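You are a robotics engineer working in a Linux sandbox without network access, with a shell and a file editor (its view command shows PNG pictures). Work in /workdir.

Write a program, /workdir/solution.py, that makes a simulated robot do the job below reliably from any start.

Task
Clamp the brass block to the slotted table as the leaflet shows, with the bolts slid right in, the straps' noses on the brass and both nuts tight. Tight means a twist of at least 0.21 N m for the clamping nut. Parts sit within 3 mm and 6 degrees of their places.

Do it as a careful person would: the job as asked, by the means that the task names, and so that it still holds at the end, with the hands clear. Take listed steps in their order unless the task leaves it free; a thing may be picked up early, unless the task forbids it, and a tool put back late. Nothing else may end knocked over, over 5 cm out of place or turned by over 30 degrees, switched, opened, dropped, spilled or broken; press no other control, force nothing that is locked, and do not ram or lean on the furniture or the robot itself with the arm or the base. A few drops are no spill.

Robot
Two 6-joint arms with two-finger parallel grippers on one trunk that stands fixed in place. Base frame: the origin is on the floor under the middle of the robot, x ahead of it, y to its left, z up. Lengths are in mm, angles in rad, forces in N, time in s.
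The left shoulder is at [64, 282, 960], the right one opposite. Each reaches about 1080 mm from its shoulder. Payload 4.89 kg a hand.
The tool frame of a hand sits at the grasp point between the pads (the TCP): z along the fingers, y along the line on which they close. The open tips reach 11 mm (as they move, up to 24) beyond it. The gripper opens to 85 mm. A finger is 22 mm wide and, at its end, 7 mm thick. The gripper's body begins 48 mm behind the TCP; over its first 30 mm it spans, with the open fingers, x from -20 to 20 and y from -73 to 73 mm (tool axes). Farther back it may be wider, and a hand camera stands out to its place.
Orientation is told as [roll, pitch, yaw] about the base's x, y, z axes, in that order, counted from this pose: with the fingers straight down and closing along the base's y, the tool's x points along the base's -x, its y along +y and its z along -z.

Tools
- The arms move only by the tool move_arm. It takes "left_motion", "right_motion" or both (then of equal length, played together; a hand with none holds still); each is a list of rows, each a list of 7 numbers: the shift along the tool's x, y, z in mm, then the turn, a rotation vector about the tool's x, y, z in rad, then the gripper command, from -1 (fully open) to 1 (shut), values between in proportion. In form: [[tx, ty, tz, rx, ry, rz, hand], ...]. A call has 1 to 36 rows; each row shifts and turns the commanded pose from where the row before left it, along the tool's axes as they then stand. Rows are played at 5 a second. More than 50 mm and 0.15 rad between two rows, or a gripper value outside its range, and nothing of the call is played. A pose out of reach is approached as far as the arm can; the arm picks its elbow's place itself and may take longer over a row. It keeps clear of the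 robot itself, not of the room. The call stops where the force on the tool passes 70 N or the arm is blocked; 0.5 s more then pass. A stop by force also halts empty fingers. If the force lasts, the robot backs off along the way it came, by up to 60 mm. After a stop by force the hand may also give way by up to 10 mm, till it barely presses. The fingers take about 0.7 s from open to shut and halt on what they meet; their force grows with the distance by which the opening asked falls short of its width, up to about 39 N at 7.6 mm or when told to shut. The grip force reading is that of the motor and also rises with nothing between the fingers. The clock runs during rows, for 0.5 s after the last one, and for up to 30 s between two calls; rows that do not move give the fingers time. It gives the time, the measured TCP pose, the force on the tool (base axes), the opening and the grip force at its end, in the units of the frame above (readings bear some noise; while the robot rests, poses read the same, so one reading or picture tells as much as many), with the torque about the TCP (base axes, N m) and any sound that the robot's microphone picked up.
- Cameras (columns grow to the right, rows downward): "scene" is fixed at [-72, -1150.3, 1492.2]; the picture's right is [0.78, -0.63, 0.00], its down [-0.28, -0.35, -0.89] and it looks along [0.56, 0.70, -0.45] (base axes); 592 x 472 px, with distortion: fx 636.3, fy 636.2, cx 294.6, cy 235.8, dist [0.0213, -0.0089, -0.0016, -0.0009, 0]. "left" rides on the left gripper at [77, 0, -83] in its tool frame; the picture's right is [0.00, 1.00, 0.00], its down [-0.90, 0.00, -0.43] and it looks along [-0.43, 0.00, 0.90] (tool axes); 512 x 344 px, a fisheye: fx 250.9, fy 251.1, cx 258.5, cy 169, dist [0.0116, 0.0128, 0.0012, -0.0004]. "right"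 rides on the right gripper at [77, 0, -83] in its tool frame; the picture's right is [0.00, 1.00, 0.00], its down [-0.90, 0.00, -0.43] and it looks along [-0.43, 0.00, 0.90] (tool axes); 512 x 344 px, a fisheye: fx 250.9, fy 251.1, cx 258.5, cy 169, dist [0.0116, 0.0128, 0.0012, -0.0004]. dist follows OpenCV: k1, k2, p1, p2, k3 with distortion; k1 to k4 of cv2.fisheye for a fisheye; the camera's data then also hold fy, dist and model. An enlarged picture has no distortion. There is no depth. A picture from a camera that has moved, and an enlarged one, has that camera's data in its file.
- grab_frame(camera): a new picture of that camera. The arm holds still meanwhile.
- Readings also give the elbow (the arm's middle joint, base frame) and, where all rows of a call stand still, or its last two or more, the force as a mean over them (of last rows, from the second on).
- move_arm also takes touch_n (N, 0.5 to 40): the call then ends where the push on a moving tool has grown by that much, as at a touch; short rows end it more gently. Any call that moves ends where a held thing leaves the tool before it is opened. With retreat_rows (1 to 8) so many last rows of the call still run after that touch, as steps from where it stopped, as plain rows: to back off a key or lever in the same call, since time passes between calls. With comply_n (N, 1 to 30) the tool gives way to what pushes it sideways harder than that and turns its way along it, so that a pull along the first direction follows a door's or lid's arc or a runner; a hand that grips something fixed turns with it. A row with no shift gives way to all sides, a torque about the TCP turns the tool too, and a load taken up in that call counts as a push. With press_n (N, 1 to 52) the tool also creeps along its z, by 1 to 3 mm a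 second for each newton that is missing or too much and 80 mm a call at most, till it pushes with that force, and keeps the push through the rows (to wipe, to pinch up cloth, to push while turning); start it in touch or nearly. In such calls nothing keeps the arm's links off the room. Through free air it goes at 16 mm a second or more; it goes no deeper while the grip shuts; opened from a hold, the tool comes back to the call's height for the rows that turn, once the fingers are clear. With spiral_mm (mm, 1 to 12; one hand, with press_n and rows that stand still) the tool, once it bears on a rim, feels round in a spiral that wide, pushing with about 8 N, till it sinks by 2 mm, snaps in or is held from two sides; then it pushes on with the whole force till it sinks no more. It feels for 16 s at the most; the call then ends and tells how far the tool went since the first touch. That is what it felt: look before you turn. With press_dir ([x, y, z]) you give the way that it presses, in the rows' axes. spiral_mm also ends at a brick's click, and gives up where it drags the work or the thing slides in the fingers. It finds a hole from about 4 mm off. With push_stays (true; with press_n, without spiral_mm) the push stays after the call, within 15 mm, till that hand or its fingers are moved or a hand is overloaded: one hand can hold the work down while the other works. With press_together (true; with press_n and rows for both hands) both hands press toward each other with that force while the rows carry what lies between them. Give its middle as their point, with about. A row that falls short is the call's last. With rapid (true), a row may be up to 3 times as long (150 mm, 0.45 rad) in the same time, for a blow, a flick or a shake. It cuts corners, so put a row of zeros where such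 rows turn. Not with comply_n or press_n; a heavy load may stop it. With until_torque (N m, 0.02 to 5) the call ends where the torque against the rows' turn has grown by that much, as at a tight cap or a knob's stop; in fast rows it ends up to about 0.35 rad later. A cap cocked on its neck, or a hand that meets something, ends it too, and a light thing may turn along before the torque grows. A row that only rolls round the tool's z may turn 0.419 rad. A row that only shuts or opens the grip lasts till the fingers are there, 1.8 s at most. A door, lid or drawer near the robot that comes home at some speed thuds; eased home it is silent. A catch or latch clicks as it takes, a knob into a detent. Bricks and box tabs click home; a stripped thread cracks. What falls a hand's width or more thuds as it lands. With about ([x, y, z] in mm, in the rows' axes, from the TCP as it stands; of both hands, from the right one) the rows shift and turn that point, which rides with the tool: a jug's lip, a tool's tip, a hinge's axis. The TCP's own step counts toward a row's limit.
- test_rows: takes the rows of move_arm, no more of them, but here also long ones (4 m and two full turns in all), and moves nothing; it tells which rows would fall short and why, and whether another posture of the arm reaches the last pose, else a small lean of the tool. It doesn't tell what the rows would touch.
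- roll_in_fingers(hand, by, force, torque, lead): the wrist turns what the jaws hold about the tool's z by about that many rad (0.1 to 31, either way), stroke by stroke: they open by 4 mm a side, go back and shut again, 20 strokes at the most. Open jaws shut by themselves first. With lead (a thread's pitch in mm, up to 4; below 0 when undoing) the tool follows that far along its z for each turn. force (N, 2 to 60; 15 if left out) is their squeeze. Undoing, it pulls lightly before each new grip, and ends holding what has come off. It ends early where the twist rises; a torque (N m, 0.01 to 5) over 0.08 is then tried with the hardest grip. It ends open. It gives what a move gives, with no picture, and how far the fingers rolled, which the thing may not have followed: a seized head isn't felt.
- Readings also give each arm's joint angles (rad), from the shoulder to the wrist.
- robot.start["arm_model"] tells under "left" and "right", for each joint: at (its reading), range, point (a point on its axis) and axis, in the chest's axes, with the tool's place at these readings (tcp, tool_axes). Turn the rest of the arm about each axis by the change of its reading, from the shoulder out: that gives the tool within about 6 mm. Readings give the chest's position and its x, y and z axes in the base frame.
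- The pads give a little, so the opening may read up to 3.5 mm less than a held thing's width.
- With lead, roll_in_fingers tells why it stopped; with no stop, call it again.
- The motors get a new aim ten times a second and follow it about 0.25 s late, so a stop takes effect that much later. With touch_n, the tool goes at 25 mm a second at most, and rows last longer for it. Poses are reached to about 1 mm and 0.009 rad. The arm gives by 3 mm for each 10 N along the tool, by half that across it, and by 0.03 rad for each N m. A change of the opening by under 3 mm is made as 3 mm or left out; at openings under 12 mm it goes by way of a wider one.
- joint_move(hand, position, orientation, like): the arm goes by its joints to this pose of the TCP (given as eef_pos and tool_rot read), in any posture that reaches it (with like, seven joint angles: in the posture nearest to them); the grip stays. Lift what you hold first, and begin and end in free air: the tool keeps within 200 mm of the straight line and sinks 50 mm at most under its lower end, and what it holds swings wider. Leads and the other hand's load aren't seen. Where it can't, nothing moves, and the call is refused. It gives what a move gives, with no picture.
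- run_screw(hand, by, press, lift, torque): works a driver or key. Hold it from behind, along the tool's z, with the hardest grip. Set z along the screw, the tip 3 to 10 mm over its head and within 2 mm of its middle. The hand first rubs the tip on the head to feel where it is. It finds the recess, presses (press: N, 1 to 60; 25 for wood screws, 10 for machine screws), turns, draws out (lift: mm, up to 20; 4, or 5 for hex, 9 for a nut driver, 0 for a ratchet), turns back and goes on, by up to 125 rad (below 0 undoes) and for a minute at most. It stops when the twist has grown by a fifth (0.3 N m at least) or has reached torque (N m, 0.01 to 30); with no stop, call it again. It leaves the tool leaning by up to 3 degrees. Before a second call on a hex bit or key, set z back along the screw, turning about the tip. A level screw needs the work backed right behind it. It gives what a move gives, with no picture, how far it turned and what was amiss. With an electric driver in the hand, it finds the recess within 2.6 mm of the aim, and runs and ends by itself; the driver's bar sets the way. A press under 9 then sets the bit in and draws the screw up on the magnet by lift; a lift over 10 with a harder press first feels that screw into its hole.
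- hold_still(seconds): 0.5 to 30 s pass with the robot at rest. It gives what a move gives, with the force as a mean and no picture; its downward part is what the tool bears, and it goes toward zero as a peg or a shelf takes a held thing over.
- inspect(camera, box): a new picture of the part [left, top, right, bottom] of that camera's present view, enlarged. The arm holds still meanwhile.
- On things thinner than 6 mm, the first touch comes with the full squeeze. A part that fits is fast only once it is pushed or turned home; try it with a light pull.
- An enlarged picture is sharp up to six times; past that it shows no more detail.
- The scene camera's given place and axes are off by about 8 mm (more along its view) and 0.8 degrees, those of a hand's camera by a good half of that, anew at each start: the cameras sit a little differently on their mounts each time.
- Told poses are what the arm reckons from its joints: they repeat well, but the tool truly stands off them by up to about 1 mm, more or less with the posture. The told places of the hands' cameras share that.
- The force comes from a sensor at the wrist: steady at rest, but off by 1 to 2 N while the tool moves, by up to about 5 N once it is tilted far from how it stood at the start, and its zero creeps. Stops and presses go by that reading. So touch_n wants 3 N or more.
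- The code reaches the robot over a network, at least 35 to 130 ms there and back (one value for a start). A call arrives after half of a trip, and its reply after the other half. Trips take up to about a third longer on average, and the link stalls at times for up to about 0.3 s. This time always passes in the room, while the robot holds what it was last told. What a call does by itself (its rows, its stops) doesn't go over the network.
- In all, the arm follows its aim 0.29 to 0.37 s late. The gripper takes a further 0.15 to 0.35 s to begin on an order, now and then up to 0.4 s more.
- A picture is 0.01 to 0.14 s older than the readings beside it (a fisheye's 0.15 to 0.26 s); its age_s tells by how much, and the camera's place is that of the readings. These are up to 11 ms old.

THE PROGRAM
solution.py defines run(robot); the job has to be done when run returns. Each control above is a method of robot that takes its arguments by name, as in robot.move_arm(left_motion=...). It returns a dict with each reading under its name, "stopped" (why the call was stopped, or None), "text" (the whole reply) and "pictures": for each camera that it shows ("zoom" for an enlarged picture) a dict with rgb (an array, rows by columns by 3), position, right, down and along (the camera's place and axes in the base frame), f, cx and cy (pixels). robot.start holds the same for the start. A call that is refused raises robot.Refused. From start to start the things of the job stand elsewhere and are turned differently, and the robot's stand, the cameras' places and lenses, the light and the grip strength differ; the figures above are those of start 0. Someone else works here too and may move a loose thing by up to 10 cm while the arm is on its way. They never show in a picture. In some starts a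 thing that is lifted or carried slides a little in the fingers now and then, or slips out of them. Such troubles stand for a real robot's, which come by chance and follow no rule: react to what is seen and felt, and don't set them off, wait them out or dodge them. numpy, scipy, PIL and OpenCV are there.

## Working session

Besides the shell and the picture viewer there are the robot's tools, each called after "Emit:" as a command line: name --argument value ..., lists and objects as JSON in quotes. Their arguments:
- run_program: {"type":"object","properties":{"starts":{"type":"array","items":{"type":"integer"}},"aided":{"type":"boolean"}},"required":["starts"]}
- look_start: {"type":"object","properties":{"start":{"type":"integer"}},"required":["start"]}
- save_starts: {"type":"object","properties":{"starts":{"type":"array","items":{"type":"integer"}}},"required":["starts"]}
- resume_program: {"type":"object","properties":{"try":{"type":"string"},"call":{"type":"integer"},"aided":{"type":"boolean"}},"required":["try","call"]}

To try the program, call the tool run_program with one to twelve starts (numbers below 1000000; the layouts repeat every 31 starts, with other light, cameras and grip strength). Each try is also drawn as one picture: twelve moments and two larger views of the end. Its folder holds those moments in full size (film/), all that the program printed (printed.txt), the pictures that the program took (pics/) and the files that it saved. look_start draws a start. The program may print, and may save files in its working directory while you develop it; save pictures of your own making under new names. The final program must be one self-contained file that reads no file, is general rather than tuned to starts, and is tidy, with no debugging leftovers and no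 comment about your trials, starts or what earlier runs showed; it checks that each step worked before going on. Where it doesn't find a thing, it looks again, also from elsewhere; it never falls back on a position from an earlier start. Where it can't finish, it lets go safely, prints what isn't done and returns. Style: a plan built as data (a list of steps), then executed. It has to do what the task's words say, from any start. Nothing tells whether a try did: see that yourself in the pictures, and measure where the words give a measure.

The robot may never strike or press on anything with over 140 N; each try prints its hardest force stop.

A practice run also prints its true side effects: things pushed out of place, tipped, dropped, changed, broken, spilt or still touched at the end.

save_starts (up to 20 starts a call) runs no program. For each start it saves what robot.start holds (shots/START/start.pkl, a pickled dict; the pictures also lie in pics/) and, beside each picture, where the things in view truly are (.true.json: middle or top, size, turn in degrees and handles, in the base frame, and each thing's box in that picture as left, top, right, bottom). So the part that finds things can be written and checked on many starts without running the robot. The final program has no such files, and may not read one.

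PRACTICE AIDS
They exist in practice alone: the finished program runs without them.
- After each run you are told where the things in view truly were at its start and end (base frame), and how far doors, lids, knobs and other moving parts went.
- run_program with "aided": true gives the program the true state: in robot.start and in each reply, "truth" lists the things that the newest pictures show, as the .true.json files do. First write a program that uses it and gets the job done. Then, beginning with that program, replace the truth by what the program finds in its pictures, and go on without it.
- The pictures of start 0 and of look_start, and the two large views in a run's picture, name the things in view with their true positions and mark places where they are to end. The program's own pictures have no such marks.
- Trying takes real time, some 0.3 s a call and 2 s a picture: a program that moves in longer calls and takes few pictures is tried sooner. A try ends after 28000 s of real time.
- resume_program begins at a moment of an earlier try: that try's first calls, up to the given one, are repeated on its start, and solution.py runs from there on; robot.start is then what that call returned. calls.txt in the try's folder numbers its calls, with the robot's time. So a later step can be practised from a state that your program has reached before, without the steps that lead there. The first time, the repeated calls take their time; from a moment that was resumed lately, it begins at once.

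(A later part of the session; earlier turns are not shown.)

```bash
cd /workdir; cat src/40_scene.py src/50_planning.py
```

```text
# ------------------------------------------------------------------ what stands where

CLUTTER_HEIGHT, STRAY, SURE = 12.0, 170.0, 0.45
# (distance, tilt, turn from the arm's own bearing) of the camera
CALIBRATING = ((300, 0.5, -1.4), (290, 0.8, -0.3), (280, 0.12, 0), (200, 0.5, 0.4), (300, 0.5, 1.4))
STUDYING = ((185, 0.52, -0.8), (185, 0.52, 0.8), (200, 0.15, 0), (200, 0.85, 0))


class Part:
    """A part of the job. T is None while its place isn't known; seat names the step that it serves."""

    def __init__(self, kind):
        self.kind, self.T, self.seat = kind, None, None

    @property
    def middle(self):
        return apply(self.T, self.kind.shape.middle)


class Scene:
    """What stands where on the bench, as the hand cameras tell it."""

    def __init__(self, robot):
        self.arms = Arm(robot, "right"), Arm(robot, "left")
        self.table = self.board = self.leaflet = None
        self.bench = min(arm.tool[2, 3] for arm in self.arms) - 250
        self.parts = [Part(kind) for kind in KINDS for _ in range(kind.count)]
        self.clutter = np.zeros(AREA_SIZE, np.float32)
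        self.bare = np.zeros(GRID.shape[:2], bool)
        self.refuted = {kind.name: [] for kind in KINDS}

    def screens(self, *but):
        """The bodies that can hide something."""
        bodies = [(TABLE, self.table), (LEAFLET, self.leaflet)]
        bodies += [(part.kind.shape, part.T) for part in self.parts if part not in but]
        return [(shape, T) for shape, T in bodies if T is not None]

    def terrain(self, *but, least=0.0, clutter=True):
        board = [] if self.board is None else [(BOARD, self.board)]
        return Terrain(self.bench, self.screens(*but) + board, np.maximum(self.clutter * clutter, least))

    def move_table(self, T):
        """Takes T as the table's pose, with all that is seated on it."""
        for part in self.parts:
            if part.seat:
                part.T = T @ inv(self.table) @ part.T
        self.table = T

    def travel(self, arm, end, held=None, load=None):
        """Takes the hand to end, over all that stands there or might have been put there."""
        for other in self.arms:
            if other is not arm and other.distance(other.home) > 5:
                self.park(other)
        loose = [part for part in self.parts if part is not held and part.seat is None]
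        tallest = max([BOLT_LENGTH if part.kind is BOLT else 30.0 for part in loose], default=0.0)
        path = arm.route(self.terrain(held, least=BOARD_HEIGHT + tallest), end, load)
        stopped = arm.follow(path, still=2)
        if stopped:
            raise Trouble(f"the {arm.side} arm was stopped on its way ({stopped})")

    def park(self, arm):
        arm.follow(arm.route(self.terrain(least=80.0), arm.home))

    def arm_for(self, point):
        """The right arm, which works at the table, unless the point is much nearer to the left one."""
        right, left = (np.linalg.norm((point - arm.base)[:2]) for arm in self.arms)
        return self.arms[int(right > 930 and left < right)]

    def look(self, arm, point, radius, stances):
        """Pictures of the point, from as near to each stance as the arm can get."""
        terrain, views = self.terrain(), []
        arm.opening = OPEN
        for stance in stances:
            changes = box((-20, 0, 30, 70, 130), (-0.2, 0, 0.15, 0.3, 0.5), np.arange(-6, 7) * 0.25)
            changes = changes[np.argsort(np.linalg.norm(changes / (110, 0.45, 1), axis=1))]
            tools = np.array([arm.viewpoint(point, distance, tilt, turn + heading(point - arm.base))
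                              for distance, tilt, turn in stance + changes])
            clear = np.minimum(arm.body_room(terrain, tools, OPEN),
                               terrain.room(tools, finger_points(OPEN, OPEN), terrain.far) - 12) > 0
            for tool in tools[clear & arm.reaches(tools, 20)]:
                eye = (tool @ arm.mount)[:3, 3]
                around = apply(inv(self.leaflet), point + circle(20, 0, sides=6))
                if not LEAFLET.hides(around, apply(inv(self.leaflet), eye), 2.0).any():
                    self.travel(arm, tool)
                    views.append(arm.picture(point, radius))
                    break
        return views

    def sweep(self, arm, ahead, sides):
        """Pictures from high up, where the hand is clear of all on the bench."""
        views = []
        for side in sides:
            tool = pose(spin(-0.12 * Y) @ arm.home[:3, :3], (ahead, side, arm.home[2, 3] + 30))
            for other in self.arms:
                if other is not arm:
                    other.follow(other.between(other.aim, other.home))
            arm.follow(arm.between(arm.aim, tool), still=2)
            views.append(arm.picture(apply(tool @ arm.mount, (0, -50, 400)), 240))
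        return views

    def search(self, name, arm, sides, finder):
        """Sweeps, from further places too, till the finder is sure; gives the pose and the views."""
        views = []
        for ahead, aside in ((700, 0), (620, -80), (740, 80)):
            views += self.sweep(arm, ahead, np.add(sides, aside))
            fit = finder(views)
            if fit and fit.score > SURE:
                return fit.T, views
        raise Trouble(f"the {name} is not to be seen")

    def settle_camera(self, arm, shape, T, radius, earlier):
        """Finds how the camera truly sits on the hand, from all round a known body; gives that body's pose."""
        views = self.look(arm, T[:3, 3], radius, CALIBRATING)
        correction, fit = calibrate(shape, T, views + earlier, [(LEAFLET, self.leaflet)])
        if fit.score < SURE:
            raise Trouble(f"the {arm.side} camera's pictures do not agree")
        arm.mount = arm.mount @ correction
        return aligned(fit.T, Z, Z), views + earlier

    def survey(self):
        """Finds the table, the leaflet, the board and the parts."""
        right, left = self.arms
        self.table, views = self.search("slotted table", right, (-60, -220, -380), find_table)
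        self.bench = self.table[2, 3] - TABLE_HEIGHT
        self.leaflet, more = self.search("leaflet", right, (self.table[1, 3] - 200,),
                                         lambda more: find_leaflet(views + more, self.bench, self.table))
        self.table, near = self.settle_camera(right, TABLE, self.table, 170, views + more)
        self.bench = self.table[2, 3] - TABLE_HEIGHT
        self.leaflet = (find_leaflet(views + more, self.bench, self.table) or Fit(self.leaflet, 0, 0, 0)).T
        self.park(right)
        self.board, views = self.search("board", left, (300, 160, 20), lambda views: find_board(views, self.bench))
        self.board, far = self.settle_camera(left, BOARD, self.board, 230, views)
        self.board[2, 3] = self.bench + BOARD_HEIGHT
        near += self.look(right, apply(self.board, (0, 0, 0)) * 0.6 + self.table[:3, 3] * 0.4, 230, [(380, 0.55, 0)])
        for arm, views in ((right, near), (left, far)):
            arm.gains = wood_gains(views, self.board)
            views[:] = [view.painted(view.rgb * arm.gains) for view in views]
        self.find_parts(near + far)
        self.map_bench(near + far)

    def find_parts(self, views):
        """Looks in the views for the parts whose place isn't known."""
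        terrain = self.terrain(*[part for part in self.parts if part.seat is None])
        for kind in KINDS:
            missing = [part for part in self.parts if part.kind is kind and part.T is None]
            if not missing:
                continue
            screens = self.screens()
            places = [spot for spot in spots(kind, views, self.bench, screens[1:]) if self.astray(spot) < STRAY]
            places.sort(key=lambda spot: self.astray(spot) > 70)
            fits = [recognise(kind, views, spot, terrain, screens) for spot in places[:14]]
            for fit in sorted(filter(None, fits), key=lambda fit: self.astray(fit.T[:3, 3]) / 700 - fit.score):
                middle = apply(fit.T, kind.shape.middle)
                taken = [part for part in self.parts if part.T is not None
                         and part.kind.shape.outside(apply(inv(part.T), middle)) < 3]
                refuted = [place for place in self.refuted[kind.name] if np.linalg.norm(place - middle) < 12]
                if missing and fit.score > 0.4 and not taken and len(refuted) < 2:
                    missing.pop().T = fit.T

    def astray(self, point):
        """How far the point is from the board and the table."""
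        point = np.r_[point[:2], self.bench + 5]
        return max(0, min(BOARD.outside(apply(inv(self.board), point)), TABLE.outside(apply(inv(self.table), point))))

    def map_bench(self, views):
        """Notes where the bench is bare, and where other things lie on it."""
        mat, seen = overhead(views, coloured(views, "mat"), self.bench + 2, self.screens() + [(BOARD, self.board)])
        other = cv2.morphologyEx((seen & (mat < 0.35)).astype(np.uint8), cv2.MORPH_OPEN, np.ones((3, 3)))
        on_board = BOARD.solids[0].outside(apply(inv(self.board), np.dstack([GRID, mat * 0 + self.bench + 4]))) < 3
        self.clutter = CLUTTER_HEIGHT * np.kron(other & ~on_board, np.ones((2, 2), np.float32))
        self.bare = on_board | (seen & (other == 0))

    def find_again(self):
        """Checks the loose parts in new pictures, from further sides while any of them is missing."""
        loose = [part for part in self.parts if part.seat is None]
        middles = [apply(self.board, (x, 0, 0)) for x in (-110, 110)] + [self.table[:3, 3]]
        for stances in (((340, 0.5, -0.4), (340, 0.5, 0.4)), ((280, 0.2, 0), (280, 0.6, -1.2), (280, 0.6, 1.2))):
            views = [view for middle in sorted(middles, key=lambda point: -point[1])
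                     for view in self.look(self.arm_for(middle), middle, 260, stances)]
            self.table = aligned(refine(TABLE, self.table, views, (6, 3, 2, 1), lying_flat(self.table),
                                        self.screens()[1:]).T, Z, Z)
            for part in loose:
                part.T = None
            self.find_parts(views)
            if all(part.T is not None for part in loose):
                return

    def resting(self, part, T, views):
        """The pose made exact by what the part lies on: level where it nearly is, and down on the ground."""
        shape, spreads = part.kind.shape, np.array([5, 5, 5, 0.1, 0.1, 0.1])
        for own in np.vstack([np.eye(3), -np.eye(3)]):
            if angle(T[:3, :3] @ own, Z) < 0.045:
                T, spreads[3:5] = aligned(T, own, Z), 1e-4
        terrain = self.terrain(part, clutter=False)
        gap = terrain.above(apply(T, shape.points), cv2.erode(terrain.top, np.ones((3, 3)))).min()
        if abs(gap) < 2.5:
            T, spreads[2] = shifted(T, -gap * Z), 0.02
        return refine(shape, T, views, (1, 0.7), (T, np.eye(3), spreads), self.screens(part)).T

    def study(self, part):
        """Measures a loose part from near by."""
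        kind, spot = part.kind, apply(part.T, part.kind.shape.solids[0].middle)
        arm, views = self.arm_for(spot), []
        terrain, screens = self.terrain(part), self.screens(part)
        for stances in (STUDYING[:2], STUDYING[2:]):
            views += self.look(arm, part.middle, kind.shape.radius + 22, stances)
            fit = recognise(kind, views, spot, terrain, screens)
            if fit and fit.score > SURE and (fit.T[2, 2] > 0.97 or len(views) > 2):
                part.T = self.resting(part, refine(kind.shape, fit.T, views, (1, 0.7), screens=screens).T, views)
                return
        self.refuted[kind.name].append(part.middle)
        part.T = None
        raise Trouble(f"the {kind.name} is not where it was")


# ------------------------------------------------------------------ choosing how to take a part

HOVER, CLEAR, RELEASE_PLAY, STEEPEST = 50.0, 32.0, 6.5, 0.96
# the tool's poses in the part's frame, the widths gripped, the openings to come with, and what each costs
Grasps = namedtuple("Grasps", "tools widths openings costs")
Move = namedtuple("Move", "cost arm grasp width opening end final")


def backed(tool, by):
    return tool @ pose(p=(0, 0, -by))


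@functools.cache
def grasps_of(name):
    kind = next(kind for kind in KINDS if kind.name == name)
    slants = np.radians(np.r_[np.arange(-165, 181, 15), -22.5, -7.5, 7.5, 22.5])
    rows = []
    for (axis, width), slant, depth, play in itertools.product(kind.grips, slants, kind.depths, (14, 7)):
        approach = spin(axis * slant) @ (-Z if abs(axis[2]) < 0.5 else X)
        place, opening = kind.grip_point + approach * (depth - fingertip(width)), min(width + play, OPEN)
        tools = [pose(np.c_[np.cross(y, approach), y, approach], place) for y in (axis, -axis)]
        if kind.shape.outside(apply(tools[0], finger_points(width, opening))).min() > 0:
            cost = 0.3 * (kind.depths[0] - depth) + (play < 10) + 0.7 * (width != kind.grips[0][1])
            rows += [(tool, width, opening, cost) for tool in tools]
    return Grasps(*map(np.array, zip(*rows)))


def rated(arm, terrain, tools, widths, openings, wanted=True, backs=(0, 15, CLEAR)):
    """What it costs to bring the hand to each pose along its own axis; infinite where it can't be done."""
    lean = np.arccos(np.clip(-tools[:, 2, 2], -1, 1))
    costs = np.full(len(tools), np.inf)
    for width, opening in set(zip(widths, openings)):
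        index = np.flatnonzero((widths == width) & (openings == opening) & (lean < STEEPEST) & wanted)
        fingers = finger_points(width, opening)
        for back in backs:
            index = index[arm.reaches(backed(tools[index], back))]
            index = index[terrain.room(backed(tools[index], back), fingers, terrain.near) > 0.8]
            index = index[arm.body_room(terrain, backed(tools[index], back), opening) > 0]
        posture = arm.posture(tools[index])
        cramped = 1.5 * (terrain.room(tools[index], fingers, terrain.middling) < 0)
        costs[index] = (2 * lean[index] ** 2 + 0.06 * posture.roll ** 2 + ramp(posture.slack, 50, 10) + cramped
                        + ramp(arm.body_room(terrain, tools[index], opening), 12, 0))
    return costs


class Planner:
    """Finds the next move of a part towards its seat: straight there, or to a place where it is taken afresh."""

    def __init__(self, scene, part, step, seat, clutter=True):
        self.scene, self.part, self.kind, self.step, self.seat = scene, part, part.kind, step, seat
        self.terrain = scene.terrain(part, clutter=clutter)

    def at_rest(self, arm, T, grasps, wanted=True):
        return rated(arm, self.terrain, T @ grasps.tools, grasps.widths, grasps.openings, wanted)

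    def at_seat(self, arm, T, grasps):
        """Covers the seat and the way into it."""
        slant = np.arccos(np.clip(-grasps.tools[:, 2, 2], -1, 1))
        costs = np.where(slant <= self.step.slant, 3 * slant + 2 * (arm.side == "left"), np.inf)
        entry = shifted(T, self.scene.table[:3, :3] @ self.step.entry)
        for station, backs in ((T, (0, 15, CLEAR)), (entry, (0,)), (shifted(entry, (self.step.rise + 5) * Z), (0,))):
            costs += rated(arm, self.terrain, station @ grasps.tools, grasps.widths, grasps.widths + RELEASE_PLAY,
                           np.isfinite(costs), backs) / 2
        return costs

    def free_places(self):
        """Bare, flat places within the reach of both arms."""
        top, square = self.terrain.top[::2, ::2], np.ones((3, 3))
        flat = (cv2.dilate(top, square) - cv2.erode(top, square) < 0.5) & (top < self.scene.bench + BOARD_HEIGHT + 0.5)
        room = CELL * cv2.distanceTransform((flat & self.scene.bare).astype(np.uint8), cv2.DIST_L2, 5)
        far = np.max([np.linalg.norm(GRID - arm.base[:2], axis=2) for arm in self.scene.arms], axis=0)
        merit = np.minimum(room, self.kind.shape.radius + 30) - 0.2 * np.maximum(far, 800)
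        merit[room < self.kind.shape.solids[0].radius + 5] = -np.inf
        for _ in range(3):
            cell = np.unravel_index(merit.argmax(), merit.shape)
            if np.isfinite(merit[cell]):
                yield np.r_[GRID[cell], top[cell]]
            merit[np.linalg.norm(GRID - GRID[cell], axis=2) < 45] = -np.inf

    def set_down_poses(self, upright):
        kind = self.kind
        ups = [Z] if upright else [up for up in kind.rests if abs(up[2]) < 0.2]
        ups += [up * (-1, -1, 1) for up in ups if not upright and kind.alike > 1]
        yaws = [0.0] if upright and kind.alike > 2 else np.radians(np.arange(0, 360, 30))
        turns = [spin(Z * yaw) @ aligning(up, Z) for up in ups for yaw in yaws]
        lows = [(kind.shape.corners @ R[2]).min() for R in turns]
        return [pose(R, place - (R @ kind.shape.middle) * (1, 1, 0) - low * Z)
                for place in self.free_places() for R, low in zip(turns, lows)]

    def best(self, grasps, first):
        """first holds, for each arm and grasp, the cost of having the part so in hand."""
        arms, onward = self.scene.arms, np.full(first.shape, np.inf)
        for layer in ("seat", "upright", "on its side"):
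            if layer == "seat":
                ends = alike_poses(self.kind, self.seat)
                costs = np.array([[self.at_seat(arm, T, grasps) for arm in arms] for T in ends]) + grasps.costs
            else:
                ends, wanted = self.set_down_poses(layer == "upright"), np.isfinite(first) | np.isfinite(onward)
                if not ends:
                    continue
                costs = np.array([[self.at_rest(arm, T, grasps, some | (layer == "upright"))
                                   for arm, some in zip(arms, wanted)] for T in ends])
                costs += 3 + grasps.costs + (costs + onward).min((1, 2), keepdims=True)
            onward = np.minimum(onward, costs.min(0))
            end, arm, k = np.unravel_index((first + costs).argmin(), costs.shape)
            cost = first[arm, k] + costs[end, arm, k]
            if np.isfinite(cost):
                return Move(cost, arms[arm], grasps.tools[k], grasps.widths[k], grasps.openings[k], ends[end],
                            layer == "seat")
        return None

    def from_rest(self):
        grasps = grasps_of(self.kind.name)
        first = np.array([self.at_rest(arm, self.part.T, grasps) for arm in self.scene.arms])
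        return self.best(grasps, first) if np.isfinite(first).any() else None

    def from_hand(self, arm, grasp, width):
        own = ([grasp], [width], [min(width + RELEASE_PLAY, OPEN)], [0.0])
        grasps = Grasps(*[np.concatenate(pair) for pair in zip(own, grasps_of(self.kind.name))])
        first = np.full((2, len(grasps.tools)), np.inf)
        first[self.scene.arms.index(arm), 0] = 0
        return self.best(grasps, first)
```

```bash
cd /workdir; cat src/60_job.py src/98_dev.py src/99_a.py src/99_n.py; cat off.py tru.py t5.py
```

```text
# ------------------------------------------------------------------ handling the parts

TOUCH, PITCH, THREAD, SNUG, TIGHT = 4.0, 1.25, 7.2, 0.09, 0.26


class Hold:
    """A part in a hand; grip is its pose in the tool frame."""

    def __init__(self, arm, part, grip, width):
        self.arm, self.part, self.grip, self.width = arm, part, grip, width

    @property
    def T(self):
        return self.arm.tool @ self.grip

    @property
    def load(self):
        return apply(self.grip, self.part.kind.shape.points[::3])

    def tool_for(self, T):
        return T @ inv(self.grip)

    def check(self):
        if not self.width - 5 < self.arm.gap < self.width + 3:
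            raise Trouble(f"the {self.part.kind.name} is not in the fingers")

    def measure(self, screens):
        """Sees how the part sits in the fingers, also where it has slid in them."""
        self.check()
        kind, tool = self.part.kind, self.arm.tool
        view = self.arm.picture(apply(self.T, kind.shape.middle), kind.shape.radius + 8)
        rolling = 0.15 if kind is BOLT else 0.01
        firm = refine(kind.shape, self.T, [view], (3, 2, 1.2, 0.8, 0.6),
                      (self.T, tool[:3, :3], (1.5, 0.6, 0.15, 0.005, 0.02, rolling)), screens)
        seeds = [tool @ pose(spin(Y * turn), (x, 0, 20 + z)) @ pose(p=(0, 0, -20)) @ self.grip
                 for x, z, turn in itertools.product((-4, 0, 4), (0, 5), (-0.25, 0, 0.25))]
        slid = max((refine(kind.shape, T, [view], (4, 2.5, 1.5, 0.8, 0.6),
                           (T, tool[:3, :3], (10, 0.6, 10, 0.005, 0.4, rolling)), screens) for T in seeds),
                   key=lambda fit: fit.merit)
        fit = slid if slid.score > firm.score + 0.07 else firm
        if fit.score < 0.35:
            raise Trouble(f"the {kind.name} can't be made out in the fingers")
        self.grip = inv(tool) @ fit.T


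class Wrench:
    """A hand that turns a nut stroke by stroke, about the line on which its bolt belongs."""

    def __init__(self, scene, hold, seat):
        self.scene, self.hold, self.arm, self.seat = scene, hold, hold.arm, seat
        self.upright = pose(aligned(self.arm.aim, Z, -Z)[:3, :3], np.r_[seat[:2, 3], self.arm.aim[2, 3]])
        self.lowest = hold.tool_for(seat)[2, 3]
        self.angle, self.fresh = 0.0, True
        terrain = scene.terrain(hold.part)
        angles = np.arange(-30, 31) * 0.1
        tools = np.array([self.swung(self.upright, a, self.lowest - self.upright[2, 3]) for a in angles])
        blocked = angles[~self.arm.reaches(tools) | (self.arm.body_room(terrain, tools, hold.width + 8) < 0)]
        back, forth = max([-3.0, *(blocked[blocked < 0] + 0.1)]), min([3.0, *(blocked[blocked > 0] - 0.1)])
        self.first = max(back, min(forth - 3.0, 0.0), -3.0)
        self.last = min(forth, self.first + 3.0)

    def swung(self, T, by, rise=0.0):
        """T turned clockwise about the bolt's line."""
        R, axis = spin(-Z * by), self.seat[:3, 3]
        return pose(R @ T[:3, :3], axis + R @ (T[:3, 3] - axis) + rise * Z)

    def swing(self, to, rate, pitch=0.0, **options):
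        start, by = self.arm.aim, to - self.angle
        angles = np.linspace(0, by, int(abs(by) / rate) + 2)
        path = [self.swung(start, a, max(-pitch * a / (2 * np.pi), min(self.lowest - start[2, 3], 0))) for a in angles]
        stopped = self.arm.play(path[:37], **options)
        turned = -rotvec(self.arm.aim[:3, :3] @ start[:3, :3].T)[2]
        self.angle += turned
        return stopped, turned

    def regrip(self):
        arm = self.arm
        arm.set_fingers(self.hold.width + 8)
        self.swing(self.first, 0.4)
        arm.steer(self.swung(self.upright, self.first, arm.aim[2, 3] - self.upright[2, 3]))
        arm.set_fingers(SHUT)
        self.hold.check()
        self.fresh = True

    def turn_till(self, torque, rate, strokes):
        """Turns on till the twist is that high, each stroke starting from a fresh, unloaded grip."""
        for _ in range(strokes):
            if not self.fresh or self.last - self.angle < 0.5:
                self.regrip()
            self.fresh = False
            stopped, turned = self.swing(self.last, rate, PITCH, until_torque=torque)
            if stopped:
                return turned
        raise Trouble("the clamping nut does not come tight")


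class Job:
    """Carries out the steps of the plan."""

    def __init__(self, robot):
        self.robot, self.scene, self.hold = robot, Scene(robot), None

    def part_of(self, name):
        return next((part for part in self.scene.parts if part.seat == name), None)

    def seat(self, step):
        """Where the step's part is to be; one that goes on a bolt follows that."""
        T = self.scene.table @ step.seat
        if step.bolt:
            T[:2, 3] = apply(self.part_of(step.bolt).T, (0, 0, BOLT_LENGTH))[:2]
        return T

    def advance(self, step):
        """Moves a part of the step's kind once: into its seat, or to where it can be taken better."""
        scene = self.scene
        loose = [part for part in scene.parts if part.kind is step.kind and part.seat is None]
        if all(part.T is None for part in loose):
            scene.find_again()
        loose = [part for part in loose if part.T is not None]
        if not loose:
            raise Trouble(f"no {step.kind.name} is to be seen")
        part = min(loose, key=lambda part: np.linalg.norm(part.middle - scene.table[:3, 3]))
        scene.study(part)
        move = (Planner(scene, part, step, self.seat(step)).from_rest()
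                or Planner(scene, part, step, self.seat(step), clutter=False).from_rest())
        if move is None:
            raise Trouble(f"the {step.kind.name} can't be gripped where it lies")
        self.pick(part, move)
        self.deliver(step, move)

    def pick(self, part, move):
        scene, arm, kind = self.scene, move.arm, part.kind
        arm.opening = move.opening
        hover = arm.nearest(backed(part.T @ move.grasp, HOVER))
        scene.travel(arm, hover)
        view = arm.picture(part.middle, kind.shape.radius + 12)
        fit = refine(kind.shape, part.T, [view], (3, 2, 1.2, 0.8),
                     (part.T, np.eye(3), (3, 3, 0.05, 1e-3, 1e-3, 0.1)), scene.screens(part))
        if fit.score < 0.35 or np.linalg.norm(offset(part.T, fit.T)[:3]) > 3:
            part.T = None
            raise Trouble(f"the {kind.name} is no longer where it was")
        tool = fit.T @ move.grasp
        arm.steer(backed(tool, CLEAR + 10 * (kind is BOLT)))
        if arm.follow([tool], step=4, still=2, touch_n=TOUCH + 1):
            if arm.distance(tool) > 3.5:
                arm.follow([backed(tool, CLEAR), hover])
                part.T = None
                raise Trouble(f"the fingers met something beside the {kind.name}")
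            arm.follow([backed(arm.aim, 2.5)], still=1)
        arm.set_fingers(SHUT)
        grip = inv(move.grasp)
        grip[:3, 3] += (inv(arm.tool) @ tool)[:3, 3] * (1, 0, 1)
        self.hold, part.T = Hold(arm, part, grip, move.width), None
        self.hold.check()

    def deliver(self, step, move):
        """Takes the held part over its place, sees how it sits in the fingers, and puts it there."""
        scene, hold = self.scene, self.hold
        for _ in range(3):
            entry = shifted(move.end, scene.table[:3, :3] @ step.entry + step.rise * Z) if move.final else move.end
            scene.travel(hold.arm, hold.arm.nearest(hold.tool_for(shifted(entry, HOVER * Z))), hold.part, hold.load)
            expected = hold.tool_for(move.end)
            hold.measure(scene.screens())
            change = offset(expected, hold.tool_for(move.end))
            if np.linalg.norm(change[:3]) < 2.5 and np.linalg.norm(change[3:]) < 0.06:
                break
            planned, move = move, Planner(scene, hold.part, step, self.seat(step)).from_hand(
                hold.arm, inv(hold.grip), hold.width)
            if move is None:
                raise Trouble(f"the {step.kind.name} has slid too far in the fingers")
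            if np.allclose(move.end, planned.end, atol=0.5):
                break
        if move.final:
            self.sight(step)
            seat = min(alike_poses(step.kind, self.seat(step)), key=lambda T: np.linalg.norm(offset(T, move.end)[3:]))
            step.put(self, step, seat)
            self.inspect(step, hold.part, hold.arm)
        else:
            self.lower(move.end, 4.0, 6.0)
            self.let_go()

    def sight(self, step):
        """Measures the table, and the bolt if the part goes on one, as the hand now stands."""
        scene, hold = self.scene, self.hold
        held = [(step.kind.shape, hold.T)]
        view = hold.arm.picture(apply(scene.table, step.seat[:3, 3] + step.entry), 105)
        fit = refine(TABLE, scene.table, [view], (3, 2, 1.2, 0.8),
                     (scene.table, np.eye(3), (2, 2, 0.02, 1e-4, 1e-4, 0.02)), scene.screens()[1:] + held)
        if fit.score < SURE:
            raise Trouble("the slotted table is not where it was")
        scene.move_table(fit.T)
        if step.bolt:
            bolt = self.part_of(step.bolt)
            view = hold.arm.picture(apply(bolt.T, (0, 0, 48)), 30)
            bolt.T = refine(BOLT.shape, bolt.T, [view], (3, 2, 1.2, 0.8),
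                            (bolt.T, scene.table[:3, :3], (2, 1, 0.02, 1e-3, 1e-3, 1e-3)), scene.screens(bolt) + held).T

    def lower(self, T, rise, past):
        """Lowers the held part towards T till it touches; gives how far over T it then is."""
        hold = self.hold
        hold.arm.steer(hold.tool_for(shifted(T, (rise + 3) * Z)))
        if not hold.arm.follow([shifted(hold.arm.aim, -(rise + 3 + past) * Z)], step=2, touch_n=TOUCH):
            hold.check()
        return hold.T[2, 3] - T[2, 3]

    def insert(self, step, T, rise):
        """Puts the held part down into its fit, feeling for that where it stands on the rim."""
        arm = self.hold.arm
        over = self.lower(T, rise, 4.0)
        for options in ({}, {"spiral_mm": 2.5}, {"spiral_mm": 4.0}):
            if over < 1.8:
                return
            arm.press(10.0, **options)
            over = self.hold.T[2, 3] - T[2, 3]
        if over >= 1.8:
            raise Trouble(f"the {step.kind.name} does not go in")

    def let_go(self):
        hold, arm = self.hold, self.hold.arm
        hold.part.T, self.hold = hold.T, None
        arm.set_fingers(hold.width + RELEASE_PLAY)
        arm.follow([backed(arm.aim, CLEAR), arm.nearest(backed(arm.aim, HOVER))], step=12, still=2)

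    def set_in(self, step, seat):
        self.insert(step, seat, step.rise)
        self.let_go()

    def slide_in(self, step, seat):
        """Drops the bolt's head into the pocket and slides it along the slot up to the end."""
        hold, arm = self.hold, self.hold.arm
        way = -self.scene.table[:3, :3] @ step.entry
        self.insert(step, shifted(seat, -way), step.rise)
        for _ in range(4):
            left = (seat[:3, 3] - hold.T[:3, 3]) @ unit(way)
            arm.follow([shifted(arm.aim, (left + 2.5) * unit(way))], step=3, touch_n=TOUCH + 2)
            if (seat[:3, 3] - hold.T[:3, 3]) @ unit(way) < 1.2:
                self.let_go()
                return
            arm.follow([shifted(arm.aim, -2 * unit(way))], still=1)
            arm.press(3.0)
        raise Trouble("the slot bolt does not slide in")

    def screw_on(self, step, seat):
        """Sets the nut on the bolt, runs it down and tightens it."""
        hold = self.hold
        self.insert(step, shifted(seat, THREAD * Z), step.rise - THREAD)
        wrench = Wrench(self.scene, hold, self.scene.table @ step.seat)
        wrench.turn_till(SNUG, 0.3, 26)
        wrench.turn_till(TIGHT, 0.1, 3)
        wrench.turn_till(TIGHT, 0.05, 2)
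        self.let_go()

    def inspect(self, step, part, arm):
        """Sees whether the part that was just put in sits in its place."""
        scene, kind = self.scene, part.kind
        view = arm.picture(part.middle, kind.shape.radius + 12)
        seat = min(alike_poses(kind, self.seat(step)), key=lambda T: np.linalg.norm(offset(T, part.T)[3:]))
        fit = refine(kind.shape, seat, [view], (3, 2, 1.2, 0.8), (seat, np.eye(3), (3, 3, 0.05, 1e-3, 1e-3, 0.1)),
                     scene.screens(part))
        part.T, part.seat = fit.T, step.name


# ------------------------------------------------------------------ the plan

# what is done; to which kind of part; its seat in the table's frame; the shift from there to where it goes
# in; how far it sinks in its fit; how much the hand may slant; the step whose bolt it goes on; the action
Step = namedtuple("Step", "name kind seat entry rise slant bolt put")
BOLT_ALONG, POCKET_ALONG = 50.1, 110.5
ENDS = (("first", 1), ("second", -1))


def place(along, up):
    """A seat over the slot, facing the table's middle."""
    return pose(spin(Z * np.pi * (along > 0)), (along, 0, up))


PLAN = (
    [Step(f"slide the {end} bolt in", BOLT, place(s * BOLT_ALONG, -SLOT_DEPTH), s * (POCKET_ALONG - BOLT_ALONG) * X,
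          SLOT_DEPTH, 0.41, None, Job.slide_in) for end, s in ENDS]
    + [Step("set the nest plate on the pins", PLATE, place(0, 0), 0 * X, 8.0, 0.41, None, Job.set_in),
       Step("lay the brass block in the nest", BRASS, place(0, NEST_FLOOR + 6.9), 0 * X, 4.0, 0.41, None, Job.set_in)]
    + [Step(f"stand the {end} heel block at its marks", HEEL, place(s * MARK_ALONG, 0), 0 * X, 4.1, 0.41, None,
            Job.set_in) for end, s in ENDS]
    + [Step(f"lay the {end} strap on", STRAP, place(s * BOLT_ALONG, PACK_HEIGHT), 0 * X, 22.6, 0.41,
            f"slide the {end} bolt in", Job.set_in) for end, s in ENDS]
    + [Step(f"screw the {end} nut tight", NUT, place(s * BOLT_ALONG, PACK_HEIGHT + STRAP_HEIGHT), 0 * X, 12.7, 0.06,
            f"slide the {end} bolt in", Job.screw_on) for end, s in ENDS]
)


import pickle,time,os,traceback
np.set_printoptions(precision=2,suppress=True,linewidth=200)
LOG=[]; OUT=open('dev.txt','w'); JOB=[]; NC=[0]
def say(*a): print(*a,file=OUT,flush=True)
class Spy:
    def __init__(s,r): s.r=r; s.start=r.start; s.Refused=r.Refused
    def __getattr__(s,n):
        f=getattr(s.r,n)
        def g(**k):
            out=f(**k); NC[0]+=1
            if n in('roll_in_fingers',) or 'spiral_mm' in k: say('   TEXT',[l for l in out['text'].split('\n') if not l.startswith(('left_','right_','chest','time_s'))])
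            return out
        return g
_pic=Arm.picture
def picture(self,point,radius):
    v=_pic(self,point,radius); v.side=self.side; v.tool=self.tool; v.gap=self.gap; v.raw=np.clip(v.rgb/self.gains,0,255).round().astype(np.uint8); v.n=len(LOG); LOG.append(v); return v
Arm.picture=picture
_play=Arm.play
def play(self,poses,**o):
    st=_play(self,poses,**o)
    if o or len(poses)<6 or st: 
        d=offset(self.aim,self.tool)
        say('   #%d'%NC[0],self.side[0],len(poses)-1,{k:v for k,v in o.items() if k!='press_dir'} or '',(st or '')[:24],'miss',d[:3],(d[3:]*1000).round().astype(int),'z %.1f'%self.tool[2,3],'F',self.force,'gap',self.gap)
    return st
Arm.play=play
FITS=[]
_refine=refine
import sys
def refine(shape,T,views,*a,**k):
    f=_refine(shape,T,views,*a,**k); who=sys._getframe(1).f_code.co_name
    if who in('pick','measure','sight','inspect','resting','examine'):
        d=offset(T,f.T); FITS.append((who,shape,f,views,a[2] if len(a)>2 else ()))
        say(' ',who,'v%d'%views[0].n,'%.2f/%.2f'%(f.score,f.weakest),'at',f.T[:3,3],'moved',d[:3],np.degrees(d[3:]))
    return f
def wrap(cls,name,fmt=None):
    f=getattr(cls,name)
    def g(self,*a,**k):
        r=f(self,*a,**k)
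        if fmt: say(' ',name,fmt(self,a,r))
        return r
    setattr(cls,name,g)
mv=lambda s,a,m: m and ('%.1f'%m.cost,m.arm.side,'final' if m.final else 'stage',str(m.end[:3,3].round()),'up %.1f'%m.end[2,2],'slant %.0f'%np.degrees(np.arccos(np.clip(-m.grasp[2,2],-1,1))),int(m.width),int(m.opening))
wrap(Planner,'from_rest',mv); wrap(Planner,'from_hand',mv)
wrap(Job,'lower',lambda s,a,r:'over %.2f'%r)
wrap(Hold,'measure',lambda s,a,r:s.grip[:3,3])
def tile(who,sh,f,v,scr,size=256):
    c=v.project(apply(f.T,sh.middle)[None])[0]; r=sh.radius*v.scale(f.T[:3,3])*1.1
    if sh is TABLE: c=np.array([256,256.]); r=256
    k=size/(2*r); M=np.array([[k,0,size/2-k*c[0]],[0,k,size/2-k*c[1]]])
    im=cv2.warpAffine(v.raw,M,(size,size),flags=cv2.INTER_CUBIC)
    for p in np.rint(v.outline(sh,f.T,scr)[1]*k+M[:,2]).astype(int):
        if 0<=p[0]<size and 0<=p[1]<size: im[p[1],p[0]]=(0,255,255)
    cv2.putText(im,'%s v%d %.2f'%(who,v.n,f.score),(3,12),0,.42,(255,255,0)); return im
def dump(sc):
    pickle.dump([(v.side,v.raw,v.f,v.centre,v.T,v.tool,v.gap) for v in LOG],open('log.pkl','wb'))
    pickle.dump(state(sc),open('scene.pkl','wb'))
    ims=[tile(w,sh,f,vs[0],scr) for w,sh,f,vs,scr in FITS]
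    if ims: np.save('tiles.npy',np.array(ims))
def state(sc):
    return dict(table=sc.table,board=sc.board,leaflet=sc.leaflet,bench=sc.bench,parts=[(p.kind.name,p.T) for p in sc.parts],seats=[p.seat for p in sc.parts],clutter=sc.clutter>0,bare=sc.bare,mounts=[a.mount for a in sc.arms],gains=[a.gains for a in sc.arms],aims=[a.aim for a in sc.arms],openings=[a.opening for a in sc.arms])
def restore(sc,d):
    sc.table,sc.board,sc.leaflet,sc.bench=d['table'],d['board'],d['leaflet'],d['bench']
    for p,(n,T),seat in zip(sc.parts,d['parts'],d['seats']): p.T,p.seat=T,seat
    sc.clutter=d['clutter']*np.float32(CLUTTER_HEIGHT); sc.bare=d['bare']
    for a,m,g,aim,o in zip(sc.arms,d['mounts'],d['gains'],d['aims'],d['openings']): a.mount,a.gains,a.aim,a.opening=m,g,aim,o
_advance=Job.advance
def advance(self,step):
    say('==',step.name,'call',NC[0],'t',max(a.state['time_s'] for a in self.scene.arms)); pickle.dump(state(self.scene),open('state%d.pkl'%NC[0],'wb'))
    return _advance(self,step)
Job.advance=advance
def resumed(robot,run,state_file):
    s=int(run.split('start')[-1]); base=pickle.load(open('/workdir/shots/%d/start.pkl'%s,'rb'))
    spy=Spy(robot); now=robot.start; spy.start=base
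    job=Job(spy)
    for a in job.scene.arms: a.state=now
    restore(job.scene,pickle.load(open('/workdir/runs/%s/%s'%(run,state_file),'rb')))
    return job
def run(robot):
    job=Job(Spy(robot)); sc=job.scene
    try:
        sc.survey()
        for step in PLAN[:8]:
            for k in range(4):
                if not job.part_of(step.name): job.advance(step)
    except Exception: traceback.print_exc(file=OUT); OUT.flush()
    finally: dump(sc)
_rg=Wrench.regrip
def probe(self):
    sc=self.scene; arm=self.arm; hold=self.hold
    strap=min((p for p in sc.parts if p.kind is STRAP),key=lambda p:np.linalg.norm(p.T[:3,3]-self.seat[:3,3]))
    T=hold.T; v=arm.picture(apply(T,(0,0,0)),50)
    n=max((refine(NUT.shape,shifted(T,dz*Z),[v],(2,1.2,.8),(T,np.eye(3),(.3,.3,10,1e-3,1e-3,1e-3)),sc.screens(hold.part)) for dz in(-2,0,2)),key=lambda f:f.merit)
    f=refine(STRAP.shape,strap.T,[v],(2,1.2,.8),(strap.T,np.eye(3),(2,2,.02,1e-3,1e-3,.1)),sc.screens(strap)+[(NUT.shape,n.T)]); strap.T=f.T
    L=inv(self.seat)@f.T
    say('  strap yaw %.1f'%np.degrees(heading(L[:3,0])),L[:2,3],'%.2f'%f.score,'nut',apply(inv(self.seat),n.T[:3,3]),'hand %.1f'%(T[2,3]-self.seat[2,3]))
def regrip(self): _rg(self); probe(self)
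Wrench.regrip=regrip
_sw=Wrench.swing
def swing(self,to,rate,pitch=0.,**o):
    r=_sw(self,to,rate,pitch,**o)
    if o: say('  swing',o,'STOP' if r[0] else '','%.2f'%r[1],self.arm.state[self.arm.side+'_wrist_torque'][2],self.arm.force)
    return r
Wrench.swing=swing
_lg=Job.let_go
def run(robot):
    job=resumed(robot,'009_start0','scene.pkl'); sc=job.scene
    try:
        job.advance(PLAN[9])
        for k in range(3):
            if not job.part_of(PLAN[8].name): job.advance(PLAN[8])
    except Trouble as t: say(t)
    except Exception: traceback.print_exc(file=OUT); OUT.flush()
    finally: dump(sc)
"""offline helpers"""
import pickle,sys,time,glob
import numpy as np,cv2
np.set_printoptions(precision=2,suppress=True,linewidth=200)
src=''.join(open(f).read() for f in sorted(glob.glob('/workdir/src/[0-8]*.py')))
open('/workdir/tmp/lib.py','w').write(src)
sys.path.insert(0,'/workdir/tmp')
from lib import *
from tru import truth
def load(path):
    out=[]
    for side,rgb,f,c,T,tool,gap in pickle.load(open(path,'rb')):
        v=View(dict(rgb=rgb,f=f,cx=c[0],cy=c[1]),T,[(hand_shape(gap),tool)]); v.side=side; out.append(v)
    return out
def draw(v,items,im=None):
    im=np.clip(v.rgb,0,255).astype(np.uint8).copy() if im is None else im
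    for sh,T in items:
        _,px,_=v.outline(sh,T)
        for p in np.rint(px).astype(int): im[p[1],p[0]]=(0,255,255)
    return im
def crop(v,sh,T,size=300,pad=1.25,items=None):
    c=v.project(apply(T,sh.middle)[None])[0]; r=sh.radius*v.scale(T[:3,3])*pad; k=size/(2*r)
    M=np.array([[k,0,size/2-k*c[0]],[0,k,size/2-k*c[1]]])
    im=cv2.warpAffine(np.clip(v.rgb,0,255).astype(np.uint8),M,(size,size),flags=cv2.INTER_CUBIC)
    for s2,T2 in (items or [(sh,T)]):
        _,px,_=v.outline(s2,T2)
        for p in np.rint(px*k+M[:,2]).astype(int):
            if 0<=p[0]<size and 0<=p[1]<size: im[p[1],p[0]]=(0,255,255)
    return im
def save(name,ims,cols):
    ims=list(ims)
    while len(ims)%cols: ims.append(np.zeros_like(ims[0]))
    cv2.imwrite('/workdir/tmp/'+name,np.vstack([np.hstack(ims[k:k+cols]) for k in range(0,len(ims),cols)])[...,::-1])
def scene(run):
    d=pickle.load(open(run+'/scene.pkl','rb')); sc=Scene.__new__(Scene)
    sc.table,sc.board,sc.leaflet,sc.bench=d['table'],d['board'],d['leaflet'],d['bench']
    sc.parts=[]
    for n,T in d['parts']:
        p=Part(next(k for k in KINDS if k.name==n)); p.T=T; sc.parts.append(p)
    sc.clutter=d['clutter']*np.float32(CLUTTER_HEIGHT); sc.bare=d['bare']
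    class R: start=pickle.load(open('/workdir/shots/0/start.pkl','rb'))
    sc.arms=Arm(R,'right'),Arm(R,'left')
    for a,m in zip(sc.arms,d['mounts']): a.mount=m
    return sc
import json,glob,numpy as np
def truth(s):
    out={}
    for f in glob.glob(f'/workdir/shots/{s}/pics/*.true.json'):
        for t in json.load(open(f))['things']:
            c=t.get('centre') or t.get('top') 
            out[(t['name'],tuple(c) if c else None)]=t
    return list(out.values())
from off import *
sc=scene('runs/008_start3')
sc.parts[-2].T=pose(spin(Z*-.17),(878,-26,789.9))
for step in PLAN:
    for p in sc.parts:
        if p.kind is step.kind and p.seat is None:
            t=time.time(); m=Planner(sc,p,step,sc.table@step.seat).from_rest()
            print(step.name,m and ('%.1f'%m.cost,m.arm.side,m.final,m.end[:3,3].round(),'up %.1f'%m.end[2,2],'slant %.0f'%np.degrees(np.arccos(-m.grasp[2,2])),m.width,m.opening,'lean %.0f'%np.degrees(np.arccos(-(p.T@m.grasp)[2,2]))),'%.1fs'%(time.time()-t))
            p.T=sc.table@step.seat; p.seat=step.name; break
```

View /workdir/start0/pics/000_scene.png

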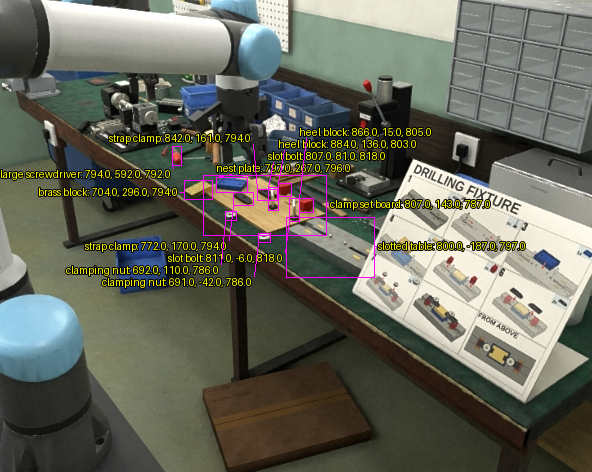

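```bash
cd /workdir; ls runs runs/013_start0 runs/009_start0; cat runs/013_start0/printed.txt | head -20; tail -3 runs/013_start0/calls.txt | cut -c1-300; ls shots; nproc; df -h . | tail -1
```

```text
runs:
002_start0
003_start0
004_start0
005_start0
006_start1
006_start10
006_start18
006_start3
006_start4
006_start6
007_start0
007_start11
007_start13
007_start15
007_start19
007_start2
007_start3
007_start5
007_start6
007_start7
008_start3
009_start0
010_start0
011_start0
012_start0
013_start0

runs/009_start0:
calls.txt
dev.txt
film
film.png
log.pkl
pics
printed.txt
scene.pkl
solution.py
state127.pkl
state158.pkl
state183.pkl
state214.pkl
state243.pkl
state274.pkl
state300.pkl
state333.pkl
state63.pkl
state95.pkl
tiles.npy

runs/013_start0:
calls.txt
dev.txt
film
film.png
log.pkl
pics
printed.txt
scene.pkl
solution.py
state0.pkl
state184.pkl
state211.pkl
tiles.npy
757 1320.1 s move_arm
758 1321.1 s hold_still
759 1321.2 s inspect
0
1
10
11
12
13
14
15
16
17
18
19
2
3
4
5
6
7
8
9
2
/dev/vda        252G  2.0G   80G   3% /
```

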